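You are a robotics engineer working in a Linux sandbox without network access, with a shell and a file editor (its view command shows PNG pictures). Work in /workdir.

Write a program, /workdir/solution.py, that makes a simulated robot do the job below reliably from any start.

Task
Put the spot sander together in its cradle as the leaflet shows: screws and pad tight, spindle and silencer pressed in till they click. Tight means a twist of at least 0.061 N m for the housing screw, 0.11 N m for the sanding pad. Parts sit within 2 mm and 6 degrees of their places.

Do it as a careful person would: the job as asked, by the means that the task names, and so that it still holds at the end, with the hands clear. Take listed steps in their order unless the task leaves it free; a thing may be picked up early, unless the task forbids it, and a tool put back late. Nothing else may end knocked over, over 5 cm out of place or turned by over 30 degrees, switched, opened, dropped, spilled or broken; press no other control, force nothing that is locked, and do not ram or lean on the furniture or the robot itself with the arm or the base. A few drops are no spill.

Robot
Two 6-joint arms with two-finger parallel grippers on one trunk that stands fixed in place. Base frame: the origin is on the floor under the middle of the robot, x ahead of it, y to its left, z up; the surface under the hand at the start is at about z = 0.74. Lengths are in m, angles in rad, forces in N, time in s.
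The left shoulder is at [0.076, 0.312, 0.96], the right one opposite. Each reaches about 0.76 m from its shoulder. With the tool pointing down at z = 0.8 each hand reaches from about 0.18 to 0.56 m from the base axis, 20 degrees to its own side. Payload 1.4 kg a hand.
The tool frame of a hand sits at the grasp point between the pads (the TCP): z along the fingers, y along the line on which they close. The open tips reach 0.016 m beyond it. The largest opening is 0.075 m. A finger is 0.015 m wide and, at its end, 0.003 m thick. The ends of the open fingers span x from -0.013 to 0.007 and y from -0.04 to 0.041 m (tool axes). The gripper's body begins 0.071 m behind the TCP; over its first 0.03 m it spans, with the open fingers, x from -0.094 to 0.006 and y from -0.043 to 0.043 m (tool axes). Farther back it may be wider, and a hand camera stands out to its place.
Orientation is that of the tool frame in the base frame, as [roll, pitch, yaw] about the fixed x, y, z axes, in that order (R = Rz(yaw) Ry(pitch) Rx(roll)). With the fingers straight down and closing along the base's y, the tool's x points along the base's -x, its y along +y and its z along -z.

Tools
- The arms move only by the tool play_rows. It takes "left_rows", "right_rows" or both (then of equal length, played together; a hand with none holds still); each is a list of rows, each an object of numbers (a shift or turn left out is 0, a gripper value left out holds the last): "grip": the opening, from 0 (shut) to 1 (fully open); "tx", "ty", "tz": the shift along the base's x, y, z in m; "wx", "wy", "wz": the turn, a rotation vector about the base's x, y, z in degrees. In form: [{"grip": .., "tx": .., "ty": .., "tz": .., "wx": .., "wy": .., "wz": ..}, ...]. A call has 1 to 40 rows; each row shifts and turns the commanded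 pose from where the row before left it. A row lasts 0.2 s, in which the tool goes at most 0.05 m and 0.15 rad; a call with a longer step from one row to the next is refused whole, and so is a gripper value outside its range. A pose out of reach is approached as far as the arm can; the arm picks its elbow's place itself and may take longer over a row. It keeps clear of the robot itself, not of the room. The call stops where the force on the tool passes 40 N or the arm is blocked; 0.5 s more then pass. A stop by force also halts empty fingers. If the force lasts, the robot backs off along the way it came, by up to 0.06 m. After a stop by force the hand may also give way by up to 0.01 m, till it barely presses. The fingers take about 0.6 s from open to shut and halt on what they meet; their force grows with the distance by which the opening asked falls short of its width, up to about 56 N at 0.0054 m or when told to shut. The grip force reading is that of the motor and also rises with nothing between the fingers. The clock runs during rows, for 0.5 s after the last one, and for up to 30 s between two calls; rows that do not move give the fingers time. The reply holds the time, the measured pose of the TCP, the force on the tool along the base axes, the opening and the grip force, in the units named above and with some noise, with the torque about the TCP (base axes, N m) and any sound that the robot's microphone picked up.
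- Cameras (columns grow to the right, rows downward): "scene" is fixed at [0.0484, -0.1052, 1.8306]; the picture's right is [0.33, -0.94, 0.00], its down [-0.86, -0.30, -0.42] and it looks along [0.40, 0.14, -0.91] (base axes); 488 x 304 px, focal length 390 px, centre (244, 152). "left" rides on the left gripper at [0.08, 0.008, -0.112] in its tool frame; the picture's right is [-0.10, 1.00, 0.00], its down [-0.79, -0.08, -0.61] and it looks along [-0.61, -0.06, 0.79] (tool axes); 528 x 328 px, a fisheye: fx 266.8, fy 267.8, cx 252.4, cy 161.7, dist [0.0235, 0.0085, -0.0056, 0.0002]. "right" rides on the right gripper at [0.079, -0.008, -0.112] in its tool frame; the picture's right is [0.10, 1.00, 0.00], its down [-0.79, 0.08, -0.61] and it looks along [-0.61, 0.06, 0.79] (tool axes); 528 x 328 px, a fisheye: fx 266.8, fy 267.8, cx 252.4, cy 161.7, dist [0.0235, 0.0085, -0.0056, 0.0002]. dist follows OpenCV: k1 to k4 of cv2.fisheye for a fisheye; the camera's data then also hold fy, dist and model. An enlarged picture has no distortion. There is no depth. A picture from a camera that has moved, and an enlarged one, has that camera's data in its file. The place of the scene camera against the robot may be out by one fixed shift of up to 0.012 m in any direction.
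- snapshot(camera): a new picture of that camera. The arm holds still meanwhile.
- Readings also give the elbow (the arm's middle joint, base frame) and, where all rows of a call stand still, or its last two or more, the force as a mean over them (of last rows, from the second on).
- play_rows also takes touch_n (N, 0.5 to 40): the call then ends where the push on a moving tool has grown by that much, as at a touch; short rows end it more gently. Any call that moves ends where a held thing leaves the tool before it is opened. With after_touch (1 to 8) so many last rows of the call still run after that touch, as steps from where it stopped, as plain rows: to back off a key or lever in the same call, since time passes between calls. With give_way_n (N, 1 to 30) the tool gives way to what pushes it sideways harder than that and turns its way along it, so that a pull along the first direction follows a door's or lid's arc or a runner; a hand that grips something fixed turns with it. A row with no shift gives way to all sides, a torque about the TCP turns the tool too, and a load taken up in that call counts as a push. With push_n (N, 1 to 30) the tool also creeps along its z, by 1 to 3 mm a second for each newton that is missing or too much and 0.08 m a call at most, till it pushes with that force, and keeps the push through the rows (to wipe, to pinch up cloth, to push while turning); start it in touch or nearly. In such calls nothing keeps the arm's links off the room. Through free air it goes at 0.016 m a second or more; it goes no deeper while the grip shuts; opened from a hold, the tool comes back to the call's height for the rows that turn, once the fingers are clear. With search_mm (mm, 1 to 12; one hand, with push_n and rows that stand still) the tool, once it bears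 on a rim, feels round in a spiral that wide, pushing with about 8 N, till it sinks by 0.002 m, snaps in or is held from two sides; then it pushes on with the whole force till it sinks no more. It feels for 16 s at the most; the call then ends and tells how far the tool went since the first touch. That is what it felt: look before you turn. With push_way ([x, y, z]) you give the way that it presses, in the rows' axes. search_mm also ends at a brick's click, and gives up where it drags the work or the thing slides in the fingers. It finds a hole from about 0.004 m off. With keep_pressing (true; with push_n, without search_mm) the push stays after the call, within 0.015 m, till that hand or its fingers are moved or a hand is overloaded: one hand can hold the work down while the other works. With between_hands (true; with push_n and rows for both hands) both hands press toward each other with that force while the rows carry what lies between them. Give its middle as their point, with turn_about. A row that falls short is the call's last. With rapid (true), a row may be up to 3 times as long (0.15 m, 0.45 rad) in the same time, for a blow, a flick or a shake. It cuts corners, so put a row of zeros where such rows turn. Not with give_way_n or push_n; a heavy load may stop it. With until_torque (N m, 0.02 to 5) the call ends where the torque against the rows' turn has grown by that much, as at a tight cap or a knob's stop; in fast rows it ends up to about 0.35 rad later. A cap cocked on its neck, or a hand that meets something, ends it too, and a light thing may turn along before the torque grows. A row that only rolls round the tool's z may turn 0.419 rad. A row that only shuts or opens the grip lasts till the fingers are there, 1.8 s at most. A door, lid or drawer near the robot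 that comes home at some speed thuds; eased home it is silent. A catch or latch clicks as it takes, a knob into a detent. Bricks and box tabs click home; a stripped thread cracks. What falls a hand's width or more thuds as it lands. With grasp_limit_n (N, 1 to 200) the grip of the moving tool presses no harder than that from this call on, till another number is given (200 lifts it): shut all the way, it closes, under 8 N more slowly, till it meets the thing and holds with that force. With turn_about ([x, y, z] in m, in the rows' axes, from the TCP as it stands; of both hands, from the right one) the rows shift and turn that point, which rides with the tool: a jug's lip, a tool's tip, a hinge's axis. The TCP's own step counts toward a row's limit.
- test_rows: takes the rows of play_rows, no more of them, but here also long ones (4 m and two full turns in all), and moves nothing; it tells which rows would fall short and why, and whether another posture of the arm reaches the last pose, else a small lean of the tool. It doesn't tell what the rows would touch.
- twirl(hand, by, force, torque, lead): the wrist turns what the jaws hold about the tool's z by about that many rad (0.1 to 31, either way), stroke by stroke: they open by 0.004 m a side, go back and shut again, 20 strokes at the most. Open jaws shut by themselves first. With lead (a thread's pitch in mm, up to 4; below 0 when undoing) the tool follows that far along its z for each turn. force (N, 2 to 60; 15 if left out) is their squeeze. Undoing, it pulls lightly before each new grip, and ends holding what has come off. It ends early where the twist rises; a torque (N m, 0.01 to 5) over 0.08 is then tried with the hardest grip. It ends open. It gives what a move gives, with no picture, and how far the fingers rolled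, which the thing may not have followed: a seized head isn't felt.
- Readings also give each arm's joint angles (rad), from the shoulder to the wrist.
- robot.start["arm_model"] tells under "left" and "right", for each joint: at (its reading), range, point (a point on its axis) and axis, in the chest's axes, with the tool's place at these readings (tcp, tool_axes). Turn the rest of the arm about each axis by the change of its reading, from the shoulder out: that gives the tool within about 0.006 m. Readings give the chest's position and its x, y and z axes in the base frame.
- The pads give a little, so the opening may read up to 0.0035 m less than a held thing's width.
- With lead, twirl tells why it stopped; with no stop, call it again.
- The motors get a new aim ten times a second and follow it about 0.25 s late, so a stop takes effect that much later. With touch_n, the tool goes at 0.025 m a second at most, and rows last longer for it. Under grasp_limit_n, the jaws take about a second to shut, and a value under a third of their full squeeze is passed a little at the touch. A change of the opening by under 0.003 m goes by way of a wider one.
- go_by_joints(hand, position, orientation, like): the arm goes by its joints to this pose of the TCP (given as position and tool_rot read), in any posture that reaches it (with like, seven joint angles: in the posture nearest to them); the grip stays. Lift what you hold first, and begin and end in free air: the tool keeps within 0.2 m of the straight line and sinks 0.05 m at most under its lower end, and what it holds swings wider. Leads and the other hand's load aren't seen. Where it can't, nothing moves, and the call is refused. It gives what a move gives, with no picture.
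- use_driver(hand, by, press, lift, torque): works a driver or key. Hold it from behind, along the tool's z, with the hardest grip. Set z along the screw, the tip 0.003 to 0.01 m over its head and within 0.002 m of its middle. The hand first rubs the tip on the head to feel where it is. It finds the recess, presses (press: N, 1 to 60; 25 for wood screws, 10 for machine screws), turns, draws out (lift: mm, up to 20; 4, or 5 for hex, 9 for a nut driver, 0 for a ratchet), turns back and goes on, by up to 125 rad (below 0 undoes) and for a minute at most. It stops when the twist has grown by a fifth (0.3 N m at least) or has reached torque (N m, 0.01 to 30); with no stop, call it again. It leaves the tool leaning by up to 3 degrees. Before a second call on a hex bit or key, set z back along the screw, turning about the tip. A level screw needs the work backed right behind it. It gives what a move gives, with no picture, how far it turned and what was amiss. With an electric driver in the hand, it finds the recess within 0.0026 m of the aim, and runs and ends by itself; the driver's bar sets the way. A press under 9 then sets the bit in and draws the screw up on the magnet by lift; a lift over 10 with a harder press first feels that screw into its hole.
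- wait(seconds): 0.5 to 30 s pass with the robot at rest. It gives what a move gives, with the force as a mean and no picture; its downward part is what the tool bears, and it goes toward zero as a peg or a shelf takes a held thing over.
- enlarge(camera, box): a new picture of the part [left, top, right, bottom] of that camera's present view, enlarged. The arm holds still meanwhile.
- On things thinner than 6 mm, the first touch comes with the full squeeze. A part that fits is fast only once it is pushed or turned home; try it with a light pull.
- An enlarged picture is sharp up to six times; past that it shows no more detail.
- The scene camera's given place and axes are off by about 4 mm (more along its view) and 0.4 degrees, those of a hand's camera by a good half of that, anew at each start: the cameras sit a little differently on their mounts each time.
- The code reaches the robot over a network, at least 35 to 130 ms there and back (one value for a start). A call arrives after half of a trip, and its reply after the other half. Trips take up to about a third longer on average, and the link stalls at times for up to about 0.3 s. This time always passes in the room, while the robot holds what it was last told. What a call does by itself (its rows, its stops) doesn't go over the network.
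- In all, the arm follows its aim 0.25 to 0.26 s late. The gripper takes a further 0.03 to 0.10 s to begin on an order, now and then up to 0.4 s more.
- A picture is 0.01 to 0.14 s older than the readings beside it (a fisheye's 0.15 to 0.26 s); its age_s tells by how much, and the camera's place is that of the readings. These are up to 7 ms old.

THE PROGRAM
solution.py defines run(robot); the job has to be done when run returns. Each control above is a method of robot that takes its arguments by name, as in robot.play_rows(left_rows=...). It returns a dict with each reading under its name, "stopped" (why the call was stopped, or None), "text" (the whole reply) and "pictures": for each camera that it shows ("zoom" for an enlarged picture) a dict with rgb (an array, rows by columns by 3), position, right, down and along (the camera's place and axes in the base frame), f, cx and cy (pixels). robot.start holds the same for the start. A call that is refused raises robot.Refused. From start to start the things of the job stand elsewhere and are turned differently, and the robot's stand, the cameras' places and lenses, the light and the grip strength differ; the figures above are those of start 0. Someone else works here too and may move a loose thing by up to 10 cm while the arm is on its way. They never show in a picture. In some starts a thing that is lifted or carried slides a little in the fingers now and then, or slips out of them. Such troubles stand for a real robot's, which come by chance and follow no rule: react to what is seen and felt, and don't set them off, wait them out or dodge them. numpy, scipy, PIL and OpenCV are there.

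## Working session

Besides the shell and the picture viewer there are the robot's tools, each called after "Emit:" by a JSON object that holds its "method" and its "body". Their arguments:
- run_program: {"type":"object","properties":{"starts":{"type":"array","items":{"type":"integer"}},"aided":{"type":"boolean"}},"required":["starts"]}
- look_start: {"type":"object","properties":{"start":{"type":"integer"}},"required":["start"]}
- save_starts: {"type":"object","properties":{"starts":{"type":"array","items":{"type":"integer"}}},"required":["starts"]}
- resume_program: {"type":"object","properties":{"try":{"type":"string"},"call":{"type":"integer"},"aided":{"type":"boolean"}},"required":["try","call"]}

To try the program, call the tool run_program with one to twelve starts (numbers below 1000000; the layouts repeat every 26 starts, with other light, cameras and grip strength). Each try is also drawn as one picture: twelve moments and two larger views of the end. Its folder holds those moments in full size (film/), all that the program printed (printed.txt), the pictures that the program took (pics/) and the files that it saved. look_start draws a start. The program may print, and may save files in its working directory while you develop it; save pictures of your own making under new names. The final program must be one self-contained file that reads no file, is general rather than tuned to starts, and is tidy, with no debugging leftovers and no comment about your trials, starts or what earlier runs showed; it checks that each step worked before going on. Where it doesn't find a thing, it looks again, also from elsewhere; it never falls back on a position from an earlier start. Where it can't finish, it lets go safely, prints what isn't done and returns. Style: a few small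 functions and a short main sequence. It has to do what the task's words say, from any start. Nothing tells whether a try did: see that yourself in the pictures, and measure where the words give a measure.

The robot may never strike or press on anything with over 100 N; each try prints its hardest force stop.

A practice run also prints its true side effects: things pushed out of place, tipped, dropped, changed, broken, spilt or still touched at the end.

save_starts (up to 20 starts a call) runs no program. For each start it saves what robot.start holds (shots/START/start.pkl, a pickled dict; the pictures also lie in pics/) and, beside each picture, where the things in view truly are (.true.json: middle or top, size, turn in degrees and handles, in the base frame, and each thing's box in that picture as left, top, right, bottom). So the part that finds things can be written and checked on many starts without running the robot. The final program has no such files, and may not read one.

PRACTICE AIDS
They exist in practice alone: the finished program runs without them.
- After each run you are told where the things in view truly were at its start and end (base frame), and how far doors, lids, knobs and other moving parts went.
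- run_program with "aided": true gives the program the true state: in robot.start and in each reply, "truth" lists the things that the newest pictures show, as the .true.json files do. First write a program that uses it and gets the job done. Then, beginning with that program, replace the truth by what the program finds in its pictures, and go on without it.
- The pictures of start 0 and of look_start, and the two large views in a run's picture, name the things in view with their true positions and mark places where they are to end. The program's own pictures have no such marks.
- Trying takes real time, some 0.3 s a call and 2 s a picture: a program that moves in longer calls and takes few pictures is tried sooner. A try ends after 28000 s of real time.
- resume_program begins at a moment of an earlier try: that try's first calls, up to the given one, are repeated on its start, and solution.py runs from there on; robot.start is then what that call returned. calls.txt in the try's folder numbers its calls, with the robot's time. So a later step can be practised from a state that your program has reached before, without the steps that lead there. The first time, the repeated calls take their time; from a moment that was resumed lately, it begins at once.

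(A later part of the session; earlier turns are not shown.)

Emit:
{"method": "run_program", "body": {"starts": [46,73,48,49,50,51,71,54,67,53,55,58]}}

```text
start 46: the program ran to its end; ended at 1801 s after 968 calls; force stops 0; side effects: none; picture: runs/029_start46/film.png
truly, at the start (base frame, m): ball bearing middle [0.522, 0.191, 0.744], turned 70.0 degrees; ball bearing middle [0.657, 0.064, 0.744], turned 115.0 degrees; bronze end plate middle [0.397, 0.353, 0.744], turned 18.0 degrees; slotted rotor middle [0.401, 0.168, 0.751], turned 50.0 degrees; motor cylinder middle [0.351, -0.016, 0.75], turned -126.0 degrees; rotor vane middle [0.57, 0.318, 0.757], turned 0.0 degrees; grey end plate middle [0.386, -0.141, 0.744], turned 59.0 degrees; motor housing middle [0.397, -0.4, 0.768], turned -155.0 degrees; housing screw middle [0.485, -0.19, 0.777], turned -90.0 degrees; housing screw middle [0.485, -0.222, 0.777], turned -90.0 degrees; housing screw middle [0.485, -0.254, 0.777], turned -90.0 degrees; sander spindle middle [0.611, -0.136, 0.754], turned -134.0 degrees; exhaust silencer middle [0.485, -0.292, 0.79], turned -90.0 degrees; sanding pad middle [0.59, -0.235, 0.789], turned -90.0 degrees; tee handle hex key middle [0.589, -0.333, 0.806], turned -90.0 degrees; sander head middle [0.51, -0.029, 0.782], turned -90.0 degrees
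truly, at the end (base frame, m): ball bearing middle [0.511, 0.01, 0.779], turned 70.0 degrees; ball bearing middle [0.511, 0.01, 0.813], turned 105.0 degrees; bronze end plate middle [0.511, 0.01, 0.782], turned -90.0 degrees; slotted rotor middle [0.511, 0.01, 0.795], turned -17.0 degrees; motor cylinder middle [0.511, 0.01, 0.796], turned -90.0 degrees; grey end plate middle [0.511, 0.01, 0.81], turned -90.0 degrees; motor housing middle [0.511, 0.01, 0.806], turned -90.0 degrees; housing screw middle [0.511, 0.043, 0.799], turned 152.0 degrees; housing screw middle [0.482, -0.006, 0.799], turned -110.0 degrees; housing screw middle [0.539, -0.006, 0.799], turned 179.0 degrees; sander spindle middle [0.511, 0.01, 0.812], turned 39.0 degrees; exhaust silencer middle [0.511, -0.056, 0.783], turned -85.0 degrees; sanding pad middle [0.511, 0.01, 0.855], turned -58.0 degrees; tee handle hex key middle [0.589, -0.333, 0.806], turned -90.0 degrees; sander head middle [0.511, -0.029, 0.782], turned -90.0 degrees

start 73: the program ran to its end; ended at 1107 s after 684 calls; force stops 0; side effects: none; picture: runs/029_start73/film.png
truly, at the start (base frame, m): ball bearing middle [0.447, 0.207, 0.744], turned -46.0 degrees; ball bearing middle [0.411, -0.205, 0.744], turned 105.0 degrees; bronze end plate middle [0.489, 0.046, 0.744], turned -180.0 degrees; slotted rotor middle [0.349, -0.235, 0.751], turned -144.0 degrees; motor cylinder middle [0.401, -0.104, 0.75], turned 155.0 degrees; grey end plate middle [0.37, -0.316, 0.744], turned -41.0 degrees; motor housing middle [0.353, -0.483, 0.768], turned -104.0 degrees; housing screw middle [0.485, -0.29, 0.777], turned -90.0 degrees; housing screw middle [0.485, -0.322, 0.777], turned -90.0 degrees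; housing screw middle [0.485, -0.354, 0.777], turned -90.0 degrees; sander spindle middle [0.364, -0.313, 0.761], turned 103.0 degrees; exhaust silencer middle [0.485, -0.392, 0.79], turned -90.0 degrees; sanding pad middle [0.59, -0.335, 0.789], turned -90.0 degrees; tee handle hex key middle [0.589, -0.433, 0.806], turned -90.0 degrees
truly, at the end (base frame, m): ball bearing middle [0.51, -0.092, 0.813], turned -87.0 degrees; ball bearing middle [0.51, -0.092, 0.779], turned 80.0 degrees; bronze end plate middle [0.51, -0.092, 0.782], turned -90.0 degrees; slotted rotor middle [0.51, -0.092, 0.795], turned -17.0 degrees; motor cylinder middle [0.51, -0.092, 0.796], turned -90.0 degrees; grey end plate middle [0.51, -0.092, 0.81], turned -90.0 degrees; motor housing middle [0.51, -0.092, 0.806], turned -90.0 degrees; housing screw middle [0.507, -0.063, 0.824], turned 109.0 degrees; housing screw middle [0.482, -0.108, 0.804], turned -62.0 degrees; housing screw middle [0.538, -0.108, 0.804], turned -78.0 degrees; sander spindle middle [0.365, 0.004, 0.754], turned 125.0 degrees; exhaust silencer middle [0.542, -0.383, 0.748], turned -95.0 degrees; sanding pad middle [0.59, -0.335, 0.789], turned -90.0 degrees; tee handle hex key middle [0.589, -0.433, 0.806], turned -90.0 degrees; sander head middle [0.51, -0.131, 0.782], turned -90.0 degrees
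Setback: the cylinder is not where it was.
Setback: the housing slipped out of the fingers.
Setback: the screw does not show in its seat.
Setback: the fingers miss the screw.
Setback: the screw does not stand in its thread.
Setback: the screw does not stand in its thread.
Setback: the screw does not stand in its thread.
Setback: the fingers miss the screw.
Setback: the screw does not stand in its thread.
Stopped, as the screw does not stand in its thread. Not done: tightening a screw; tightening a screw; tightening a screw; fitting the spindle; fitting the silencer; fitting the pad; tightening the pad

start 48: the program ran to its end; ended at 1927 s after 1058 calls; force stops 0; side effects: none; picture: runs/029_start48/film.png
truly, at the start (base frame, m): ball bearing middle [0.509, 0.095, 0.744], turned 62.0 degrees; ball bearing middle [0.424, -0.056, 0.744], turned 178.0 degrees; bronze end plate middle [0.405, 0.117, 0.744], turned 90.0 degrees; slotted rotor middle [0.323, 0.077, 0.751], turned 56.0 degrees; motor cylinder middle [0.61, -0.051, 0.75], turned 158.0 degrees; grey end plate middle [0.381, -0.267, 0.744], turned -88.0 degrees; motor housing middle [0.404, -0.162, 0.768], turned -160.0 degrees; housing screw middle [0.485, -0.24, 0.777], turned -90.0 degrees; housing screw middle [0.485, -0.272, 0.777], turned -90.0 degrees; housing screw middle [0.485, -0.304, 0.777], turned -90.0 degrees; sander spindle middle [0.591, -0.195, 0.754], turned 12.0 degrees; exhaust silencer middle [0.485, -0.342, 0.79], turned -90.0 degrees; sanding pad middle [0.59, -0.285, 0.789], turned -90.0 degrees; sander head middle [0.51, -0.079, 0.782], turned -90.0 degrees; tee handle hex key middle [0.589, -0.383, 0.806], turned -90.0 degrees
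truly, at the end (base frame, m): ball bearing middle [0.511, -0.04, 0.813], turned 46.0 degrees; ball bearing middle [0.511, -0.04, 0.779], turned 157.0 degrees; bronze end plate middle [0.511, -0.04, 0.782], turned -90.0 degrees; slotted rotor middle [0.511, -0.04, 0.795], turned 52.0 degrees; motor cylinder middle [0.511, -0.04, 0.796], turned -90.0 degrees; grey end plate middle [0.511, -0.04, 0.81], turned -90.0 degrees; motor housing middle [0.511, -0.04, 0.806], turned -90.0 degrees; housing screw middle [0.51, -0.007, 0.799], turned 111.0 degrees; housing screw middle [0.482, -0.056, 0.799], turned 149.0 degrees; housing screw middle [0.539, -0.056, 0.799], turned 178.0 degrees; sander spindle middle [0.511, -0.039, 0.812], turned 40.0 degrees; exhaust silencer middle [0.511, -0.105, 0.783], turned -77.0 degrees; sanding pad middle [0.511, -0.039, 0.855], turned -59.0 degrees; tee handle hex key middle [0.589, -0.383, 0.806], turned -90.0 degrees; sander head middle [0.511, -0.078, 0.782], turned -90.0 degrees
Setback: the bronze plate is not where it was.
Setback: the pad slipped out of the fingers.

start 49: the program ran to its end; ended at 1885 s after 1019 calls; force stops 0; side effects: none; picture: runs/029_start49/film.png
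truly, at the start (base frame, m): ball bearing middle [0.418, -0.026, 0.744], turned -169.0 degrees; ball bearing middle [0.593, -0.03, 0.744], turned 70.0 degrees; bronze end plate middle [0.474, 0.347, 0.744], turned 177.0 degrees; slotted rotor middle [0.358, 0.138, 0.751], turned 144.0 degrees; motor cylinder middle [0.517, 0.248, 0.75], turned -25.0 degrees; grey end plate middle [0.387, -0.209, 0.744], turned 11.0 degrees; motor housing middle [0.598, -0.431, 0.768], turned -129.0 degrees; housing screw middle [0.485, -0.19, 0.777], turned -90.0 degrees; housing screw middle [0.485, -0.222, 0.777], turned -90.0 degrees; housing screw middle [0.485, -0.254, 0.777], turned -90.0 degrees; sander spindle middle [0.62, -0.131, 0.754], turned -9.0 degrees; exhaust silencer middle [0.485, -0.292, 0.79], turned -90.0 degrees; sanding pad middle [0.59, -0.235, 0.789], turned -90.0 degrees; tee handle hex key middle [0.589, -0.333, 0.806], turned -90.0 degrees
truly, at the end (base frame, m): ball bearing middle [0.51, 0.011, 0.779], turned -138.0 degrees; ball bearing middle [0.511, 0.011, 0.813], turned 55.0 degrees; bronze end plate middle [0.511, 0.011, 0.782], turned -90.0 degrees; slotted rotor middle [0.51, 0.011, 0.795], turned -164.0 degrees; grey end plate middle [0.511, 0.011, 0.81], turned -90.0 degrees; motor housing middle [0.511, 0.011, 0.806], turned -90.0 degrees; housing screw middle [0.511, 0.043, 0.799], turned -137.0 degrees; housing screw middle [0.482, -0.006, 0.799], turned -114.0 degrees; housing screw middle [0.539, -0.006, 0.799], turned -141.0 degrees; sander spindle middle [0.511, 0.011, 0.812], turned 45.0 degrees; exhaust silencer middle [0.511, -0.055, 0.783], turned -69.0 degrees; sanding pad middle [0.511, 0.011, 0.855], turned -60.0 degrees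; tee handle hex key middle [0.589, -0.333, 0.806], turned -90.0 degrees; sander head middle [0.511, -0.028, 0.782], turned -90.0 degrees
Setback: the fingers missed the second bearing.
Setback: the housing is not where it was.

start 50: the program ran to its end; ended at 1883 s after 974 calls; force stops 0; side effects: none; picture: runs/029_start50/film.png
truly, at the start (base frame, m): ball bearing middle [0.367, 0.011, 0.744], turned 143.0 degrees; ball bearing middle [0.64, 0.065, 0.744], turned 162.0 degrees; bronze end plate middle [0.651, 0.295, 0.744], turned -175.0 degrees; slotted rotor middle [0.42, 0.072, 0.751], turned 58.0 degrees; motor cylinder middle [0.437, 0.246, 0.75], turned 41.0 degrees; rotor vane middle [0.57, 0.268, 0.757], turned 0.0 degrees; rotor vane middle [0.57, 0.234, 0.757], turned 0.0 degrees; rotor vane middle [0.57, 0.2, 0.757], turned 0.0 degrees; grey end plate middle [0.357, -0.208, 0.744], turned -73.0 degrees; motor housing middle [0.385, -0.379, 0.768], turned 67.0 degrees; housing screw middle [0.485, -0.24, 0.777], turned -90.0 degrees; housing screw middle [0.485, -0.272, 0.777], turned -90.0 degrees; housing screw middle [0.485, -0.304, 0.777], turned -90.0 degrees; sander spindle middle [0.61, -0.219, 0.754], turned -129.0 degrees; exhaust silencer middle [0.485, -0.342, 0.79], turned -90.0 degrees; sanding pad middle [0.59, -0.285, 0.789], turned -90.0 degrees
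truly, at the end (base frame, m): ball bearing middle [0.51, -0.04, 0.779], turned 103.0 degrees; bronze end plate middle [0.511, -0.04, 0.782], turned -90.0 degrees; slotted rotor middle [0.511, -0.04, 0.795], turned 127.0 degrees; motor cylinder middle [0.511, -0.04, 0.796], turned -90.0 degrees; grey end plate middle [0.511, -0.04, 0.81], turned -90.0 degrees; motor housing middle [0.511, -0.04, 0.806], turned -90.0 degrees; housing screw middle [0.51, -0.007, 0.799], turned 164.0 degrees; housing screw middle [0.482, -0.056, 0.799], turned -128.0 degrees; housing screw middle [0.539, -0.056, 0.799], turned 135.0 degrees; sander spindle middle [0.511, -0.039, 0.812], turned 35.0 degrees; exhaust silencer middle [0.511, -0.105, 0.783], turned -78.0 degrees; sanding pad middle [0.511, -0.039, 0.855], turned -62.0 degrees; tee handle hex key middle [0.589, -0.383, 0.806], turned -90.0 degrees; sander head middle [0.511, -0.078, 0.782], turned -90.0 degrees
Setback: the cylinder is not where it was.

start 51: the program ran to its end; ended at 1906 s after 1045 calls; force stops 0; side effects: none; picture: runs/029_start51/film.png
truly, at the start (base frame, m): ball bearing middle [0.616, 0.32, 0.744], turned -180.0 degrees; ball bearing middle [0.377, -0.128, 0.744], turned 42.0 degrees; bronze end plate middle [0.364, 0.195, 0.744], turned -133.0 degrees; slotted rotor middle [0.378, 0.079, 0.751], turned -78.0 degrees; motor cylinder middle [0.758, 0.262, 0.75], turned -164.0 degrees; grey end plate middle [0.42, -0.024, 0.744], turned -168.0 degrees; motor housing middle [0.359, -0.329, 0.768], turned 87.0 degrees; housing screw middle [0.485, -0.19, 0.777], turned -90.0 degrees; housing screw middle [0.485, -0.222, 0.777], turned -90.0 degrees; housing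 screw middle [0.485, -0.254, 0.777], turned -90.0 degrees; sander spindle middle [0.6, -0.089, 0.754], turned 170.0 degrees; exhaust silencer middle [0.485, -0.292, 0.79], turned -90.0 degrees; sanding pad middle [0.59, -0.235, 0.789], turned -90.0 degrees; sander head middle [0.51, -0.029, 0.782], turned -90.0 degrees; tee handle hex key middle [0.589, -0.333, 0.806], turned -90.0 degrees
truly, at the end (base frame, m): ball bearing middle [0.511, 0.011, 0.779], turned 160.0 degrees; ball bearing middle [0.511, 0.01, 0.813], turned 73.0 degrees; bronze end plate middle [0.511, 0.011, 0.782], turned -90.0 degrees; slotted rotor middle [0.511, 0.011, 0.795], turned 51.0 degrees; motor cylinder middle [0.511, 0.011, 0.796], turned -90.0 degrees; grey end plate middle [0.511, 0.011, 0.81], turned -90.0 degrees; motor housing middle [0.511, 0.011, 0.806], turned -91.0 degrees; housing screw middle [0.511, 0.043, 0.799], turned -170.0 degrees; housing screw middle [0.482, -0.006, 0.799], turned -151.0 degrees; housing screw middle [0.539, -0.006, 0.799], turned -137.0 degrees; sander spindle middle [0.511, 0.011, 0.812], turned 85.0 degrees; exhaust silencer middle [0.511, -0.055, 0.783], turned -71.0 degrees; sanding pad middle [0.511, 0.011, 0.855], turned -65.0 degrees; tee handle hex key middle [0.589, -0.333, 0.806], turned -90.0 degrees; sander head middle [0.511, -0.028, 0.782], turned -90.0 degrees
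Setback: the fingers missed the first bearing.

start 71: the program ran to its end; ended at 1528 s after 783 calls; force stops 0; side effects: none; picture: runs/029_start71/film.png
truly, at the start (base frame, m): ball bearing middle [0.573, 0.178, 0.744], turned -4.0 degrees; ball bearing middle [0.281, -0.225, 0.744], turned 81.0 degrees; bronze end plate middle [0.4, 0.157, 0.744], turned -83.0 degrees; slotted rotor middle [0.278, -0.032, 0.751], turned 176.0 degrees; motor cylinder middle [0.47, 0.256, 0.75], turned -88.0 degrees; grey end plate middle [0.553, -0.237, 0.744], turned -87.0 degrees; motor housing middle [0.316, -0.517, 0.768], turned -25.0 degrees; housing screw middle [0.435, -0.34, 0.777], turned -90.0 degrees; housing screw middle [0.435, -0.372, 0.777], turned -90.0 degrees; housing screw middle [0.435, -0.404, 0.777], turned -90.0 degrees; sander spindle middle [0.312, -0.315, 0.754], turned -160.0 degrees; exhaust silencer middle [0.435, -0.442, 0.79], turned -90.0 degrees; sanding pad middle [0.54, -0.385, 0.789], turned -90.0 degrees; sander head middle [0.46, -0.179, 0.782], turned -90.0 degrees; tee handle hex key middle [0.539, -0.483, 0.806], turned -90.0 degrees
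truly, at the end (base frame, m): ball bearing middle [0.461, -0.139, 0.779], turned 53.0 degrees; bronze end plate middle [0.461, -0.14, 0.782], turned -91.0 degrees; slotted rotor middle [0.461, -0.139, 0.795], turned -163.0 degrees; motor cylinder middle [0.461, -0.14, 0.796], turned -91.0 degrees; grey end plate middle [0.461, -0.14, 0.81], turned -91.0 degrees; motor housing middle [0.461, -0.14, 0.806], turned -91.0 degrees; housing screw middle [0.461, -0.107, 0.799], turned 134.0 degrees; housing screw middle [0.432, -0.156, 0.799], turned 153.0 degrees; housing screw middle [0.489, -0.156, 0.799], turned 119.0 degrees; sander spindle middle [0.461, -0.14, 0.812], turned 26.0 degrees; exhaust silencer middle [0.46, -0.206, 0.783], turned -55.0 degrees; sanding pad middle [0.461, -0.14, 0.855], turned -59.0 degrees; tee handle hex key middle [0.539, -0.483, 0.806], turned -90.0 degrees; sander head middle [0.46, -0.179, 0.782], turned -90.0 degrees

start 54: the program ran to its end; ended at 1934 s after 1083 calls; force stops 1, the hardest at 40 N; side effects: none; picture: runs/029_start54/film.png
truly, at the start (base frame, m): ball bearing middle [0.384, 0.149, 0.744], turned 22.0 degrees; ball bearing middle [0.322, 0.05, 0.744], turned 34.0 degrees; bronze end plate middle [0.403, 0.0, 0.744], turned -16.0 degrees; slotted rotor middle [0.466, 0.149, 0.751], turned 128.0 degrees; motor cylinder middle [0.456, 0.368, 0.75], turned -48.0 degrees; grey end plate middle [0.552, -0.167, 0.744], turned -174.0 degrees; motor housing middle [0.426, -0.434, 0.768], turned 37.0 degrees; housing screw middle [0.485, -0.19, 0.777], turned -90.0 degrees; housing screw middle [0.485, -0.222, 0.777], turned -90.0 degrees; housing screw middle [0.485, -0.254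, 0.777], turned -90.0 degrees; sander spindle middle [0.574, -0.38, 0.754], turned 58.0 degrees; exhaust silencer middle [0.485, -0.292, 0.79], turned -90.0 degrees; sanding pad middle [0.59, -0.235, 0.789], turned -90.0 degrees; tee handle hex key middle [0.589, -0.333, 0.806], turned -90.0 degrees
truly, at the end (base frame, m): ball bearing middle [0.51, 0.009, 0.779], turned -45.0 degrees; ball bearing middle [0.51, 0.009, 0.813], turned 45.0 degrees; bronze end plate middle [0.51, 0.009, 0.782], turned -90.0 degrees; slotted rotor middle [0.511, 0.009, 0.795], turned 56.0 degrees; motor cylinder middle [0.51, 0.009, 0.796], turned -90.0 degrees; grey end plate middle [0.51, 0.009, 0.81], turned -90.0 degrees; motor housing middle [0.51, 0.009, 0.806], turned -90.0 degrees; housing screw middle [0.51, 0.042, 0.799], turned 155.0 degrees; housing screw middle [0.482, -0.007, 0.799], turned 159.0 degrees; housing screw middle [0.539, -0.007, 0.799], turned 169.0 degrees; sander spindle middle [0.51, 0.009, 0.812], turned 18.0 degrees; exhaust silencer middle [0.511, -0.057, 0.783], turned -157.0 degrees; sanding pad middle [0.51, 0.009, 0.855], turned -66.0 degrees; tee handle hex key middle [0.589, -0.333, 0.806], turned -90.0 degrees
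Setback: the first bearing slipped out of the fingers.
Setback: the fingers missed the first bearing.
Setback: the first bearing slipped out of the fingers.
Setback: the first bearing slipped out of the fingers.

start 67: the program ran to its end; ended at 1740 s after 905 calls; force stops 0; side effects: none; picture: runs/029_start67/film.png
truly, at the start (base frame, m): ball bearing middle [0.501, 0.24, 0.744], turned 160.0 degrees; ball bearing middle [0.424, -0.242, 0.744], turned -125.0 degrees; bronze end plate middle [0.409, 0.086, 0.744], turned 169.0 degrees; slotted rotor middle [0.517, 0.059, 0.751], turned 56.0 degrees; motor cylinder middle [0.415, -0.138, 0.75], turned 38.0 degrees; grey end plate middle [0.329, -0.133, 0.744], turned 96.0 degrees; motor housing middle [0.373, -0.416, 0.768], turned 88.0 degrees; housing screw middle [0.485, -0.29, 0.777], turned -90.0 degrees; housing screw middle [0.485, -0.322, 0.777], turned -90.0 degrees; housing screw middle [0.485, -0.354, 0.777], turned -90.0 degrees; sander spindle middle [0.395, -0.556, 0.754], turned 45.0 degrees; exhaust silencer middle [0.485, -0.392, 0.79], turned -90.0 degrees; sanding pad middle [0.59, -0.335, 0.789], turned -90.0 degrees; tee handle hex key middle [0.589, -0.433, 0.806], turned -90.0 degrees
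truly, at the end (base frame, m): ball bearing middle [0.511, -0.09, 0.779], turned -131.0 degrees; bronze end plate middle [0.511, -0.09, 0.782], turned -90.0 degrees; slotted rotor middle [0.511, -0.09, 0.795], turned -162.0 degrees; motor cylinder middle [0.511, -0.09, 0.796], turned -90.0 degrees; grey end plate middle [0.511, -0.09, 0.81], turned -90.0 degrees; motor housing middle [0.511, -0.09, 0.806], turned -90.0 degrees; housing screw middle [0.51, -0.057, 0.799], turned -118.0 degrees; housing screw middle [0.482, -0.106, 0.799], turned 133.0 degrees; housing screw middle [0.539, -0.106, 0.799], turned 159.0 degrees; sander spindle middle [0.511, -0.09, 0.812], turned 26.0 degrees; exhaust silencer middle [0.511, -0.156, 0.783], turned -70.0 degrees; sanding pad middle [0.511, -0.09, 0.855], turned -62.0 degrees; tee handle hex key middle [0.589, -0.433, 0.806], turned -90.0 degrees; sander head middle [0.511, -0.129, 0.782], turned -90.0 degrees
Setback: the grey plate slipped out of the fingers.

start 53: the program ran to its end; ended at 1850 s after 1014 calls; force stops 0; side effects: none; picture: runs/029_start53/film.png
truly, at the start (base frame, m): ball bearing middle [0.318, -0.036, 0.744], turned 178.0 degrees; ball bearing middle [0.61, -0.177, 0.744], turned 131.0 degrees; bronze end plate middle [0.44, 0.127, 0.744], turned -71.0 degrees; slotted rotor middle [0.542, 0.079, 0.751], turned 165.0 degrees; motor cylinder middle [0.382, 0.037, 0.75], turned 103.0 degrees; grey end plate middle [0.334, -0.308, 0.744], turned -66.0 degrees; motor housing middle [0.386, -0.437, 0.768], turned -148.0 degrees; housing screw middle [0.485, -0.24, 0.777], turned -90.0 degrees; housing screw middle [0.485, -0.272, 0.777], turned -90.0 degrees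; housing screw middle [0.485, -0.304, 0.777], turned -90.0 degrees; sander spindle middle [0.404, -0.309, 0.754], turned 175.0 degrees; exhaust silencer middle [0.485, -0.342, 0.79], turned -90.0 degrees; sanding pad middle [0.59, -0.285, 0.789], turned -90.0 degrees; tee handle hex key middle [0.589, -0.383, 0.806], turned -90.0 degrees
truly, at the end (base frame, m): ball bearing middle [0.511, -0.04, 0.779], turned 139.0 degrees; ball bearing middle [0.511, -0.04, 0.813], turned 164.0 degrees; bronze end plate middle [0.51, -0.04, 0.782], turned -90.0 degrees; slotted rotor middle [0.511, -0.04, 0.795], turned 125.0 degrees; motor cylinder middle [0.51, -0.04, 0.796], turned -90.0 degrees; grey end plate middle [0.51, -0.04, 0.81], turned -90.0 degrees; motor housing middle [0.51, -0.04, 0.806], turned -90.0 degrees; housing screw middle [0.511, -0.007, 0.799], turned 124.0 degrees; housing screw middle [0.482, -0.056, 0.799], turned -135.0 degrees; housing screw middle [0.539, -0.056, 0.799], turned -146.0 degrees; sander spindle middle [0.511, -0.039, 0.812], turned 49.0 degrees; exhaust silencer middle [0.511, -0.105, 0.783], turned -80.0 degrees; sanding pad middle [0.511, -0.039, 0.855], turned -62.0 degrees; tee handle hex key middle [0.589, -0.383, 0.806], turned -90.0 degrees; sander head middle [0.511, -0.078, 0.782], turned -90.0 degrees
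Setback: the fingers missed the second bearing.

start 55: the program ran to its end; ended at 938 s after 673 calls; force stops 0; side effects: none; picture: runs/029_start55/film.png
truly, at the start (base frame, m): ball bearing middle [0.4, 0.205, 0.744], turned -166.0 degrees; ball bearing middle [0.564, -0.148, 0.744], turned 95.0 degrees; bronze end plate middle [0.616, 0.037, 0.744], turned -45.0 degrees; slotted rotor middle [0.666, 0.262, 0.751], turned 34.0 degrees; motor cylinder middle [0.397, 0.04, 0.75], turned 126.0 degrees; grey end plate middle [0.346, -0.063, 0.744], turned 153.0 degrees; motor housing middle [0.404, -0.375, 0.768], turned -102.0 degrees; housing screw middle [0.485, -0.19, 0.777], turned -90.0 degrees; housing screw middle [0.485, -0.222, 0.777], turned -90.0 degrees; housing screw middle [0.485, -0.254, 0.777], turned -90.0 degrees; sander spindle middle [0.375, -0.206, 0.754], turned -162.0 degrees; exhaust silencer middle [0.485, -0.292, 0.79], turned -90.0 degrees; sanding pad middle [0.59, -0.235, 0.789], turned -90.0 degrees; tee handle hex key middle [0.589, -0.333, 0.806], turned -90.0 degrees
truly, at the end (base frame, m): ball bearing middle [0.4, 0.205, 0.744], turned -166.0 degrees; ball bearing middle [0.51, 0.009, 0.779], turned 76.0 degrees; bronze end plate middle [0.511, 0.009, 0.782], turned -90.0 degrees; slotted rotor middle [0.511, 0.009, 0.795], turned -17.0 degrees; motor cylinder middle [0.511, 0.009, 0.796], turned -90.0 degrees; rotor vane middle [0.523, 0.011, 0.807], turned -164.0 degrees; grey end plate middle [0.51, 0.009, 0.812], turned -89.0 degrees; motor housing middle [0.404, -0.375, 0.768], turned -102.0 degrees; housing screw middle [0.485, -0.19, 0.777], turned -90.0 degrees; housing screw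 middle [0.485, -0.222, 0.777], turned -90.0 degrees; housing screw middle [0.485, -0.254, 0.777], turned -90.0 degrees; sander spindle middle [0.375, -0.206, 0.754], turned -162.0 degrees; exhaust silencer middle [0.485, -0.292, 0.79], turned -90.0 degrees; sanding pad middle [0.59, -0.235, 0.789], turned -90.0 degrees; tee handle hex key middle [0.589, -0.333, 0.806], turned -90.0 degrees; sander head middle [0.51, -0.03, 0.782], turned -90.0 degrees
Setback: the fingers missed the bronze plate.
Setback: the grey plate does not go in.
Stopped, as the grey plate does not sit in its seat. Not done: fitting the grey plate; fitting the second bearing; fitting the housing; fitting the screw; fitting the screw; fitting the screw; tightening a screw; tightening a screw; tightening a screw; fitting the spindle; fitting the silencer; fitting the pad; tightening the pad

start 58: the program ran to its end; ended at 1803 s after 925 calls; force stops 0; side effects: none; picture: runs/029_start58/film.png
truly, at the start (base frame, m): ball bearing middle [0.307, -0.05, 0.744], turned 9.0 degrees; ball bearing middle [0.369, 0.117, 0.744], turned 178.0 degrees; bronze end plate middle [0.62, 0.051, 0.744], turned 0.0 degrees; slotted rotor middle [0.599, -0.164, 0.751], turned 111.0 degrees; motor cylinder middle [0.445, 0.167, 0.75], turned 27.0 degrees; grey end plate middle [0.399, -0.277, 0.744], turned 62.0 degrees; motor housing middle [0.381, -0.534, 0.768], turned -76.0 degrees; housing screw middle [0.485, -0.29, 0.777], turned -90.0 degrees; housing screw middle [0.485, -0.322, 0.777], turned -90.0 degrees; housing screw middle [0.485, -0.354, 0.777], turned -90.0 degrees; sander spindle middle [0.322, -0.427, 0.754], turned -42.0 degrees; exhaust silencer middle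 [0.485, -0.392, 0.79], turned -90.0 degrees; sanding pad middle [0.59, -0.335, 0.789], turned -90.0 degrees; tee handle hex key middle [0.589, -0.433, 0.806], turned -90.0 degrees
truly, at the end (base frame, m): ball bearing middle [0.511, -0.09, 0.813], turned -24.0 degrees; ball bearing middle [0.511, -0.09, 0.779], turned 134.0 degrees; bronze end plate middle [0.511, -0.09, 0.782], turned -90.0 degrees; slotted rotor middle [0.511, -0.09, 0.795], turned -15.0 degrees; motor cylinder middle [0.511, -0.09, 0.796], turned -90.0 degrees; grey end plate middle [0.511, -0.09, 0.81], turned -90.0 degrees; motor housing middle [0.511, -0.09, 0.806], turned -90.0 degrees; housing screw middle [0.511, -0.057, 0.799], turned -168.0 degrees; housing screw middle [0.482, -0.106, 0.799], turned 147.0 degrees; housing screw middle [0.539, -0.106, 0.799], turned -176.0 degrees; sander spindle middle [0.511, -0.089, 0.812], turned 107.0 degrees; exhaust silencer middle [0.511, -0.155, 0.783], turned -74.0 degrees; sanding pad middle [0.511, -0.089, 0.855], turned -62.0 degrees; tee handle hex key middle [0.589, -0.433, 0.806], turned -90.0 degrees; sander head middle [0.511, -0.128, 0.782], turned -90.0 degrees
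Setback: the rotor is not where it was.
```

```bash
cd /workdir; ls; ls runs | tail -20; wc -l solution.py src/*.py
```

```text
old
pics
runs
shots
solution.py
src
start0
tools
v
026_start41
026_start45
028_start21
028_start22
028_start23
028_start24
028_start25
028_start47
029_start46
029_start48
029_start49
029_start50
029_start51
029_start53
029_start54
029_start55
029_start58
029_start67
029_start71
029_start73
  2115 solution.py
   145 src/a_kin.py
   139 src/b_shape.py
   148 src/c_models.py
   216 src/d_vision.py
   296 src/e_arm.py
   176 src/f_plan.py
   222 src/g_bench.py
   350 src/h_hands.py
   158 src/i_steps.py
   153 src/j_survey.py
   136 src/k_main.py
  4254 total
```

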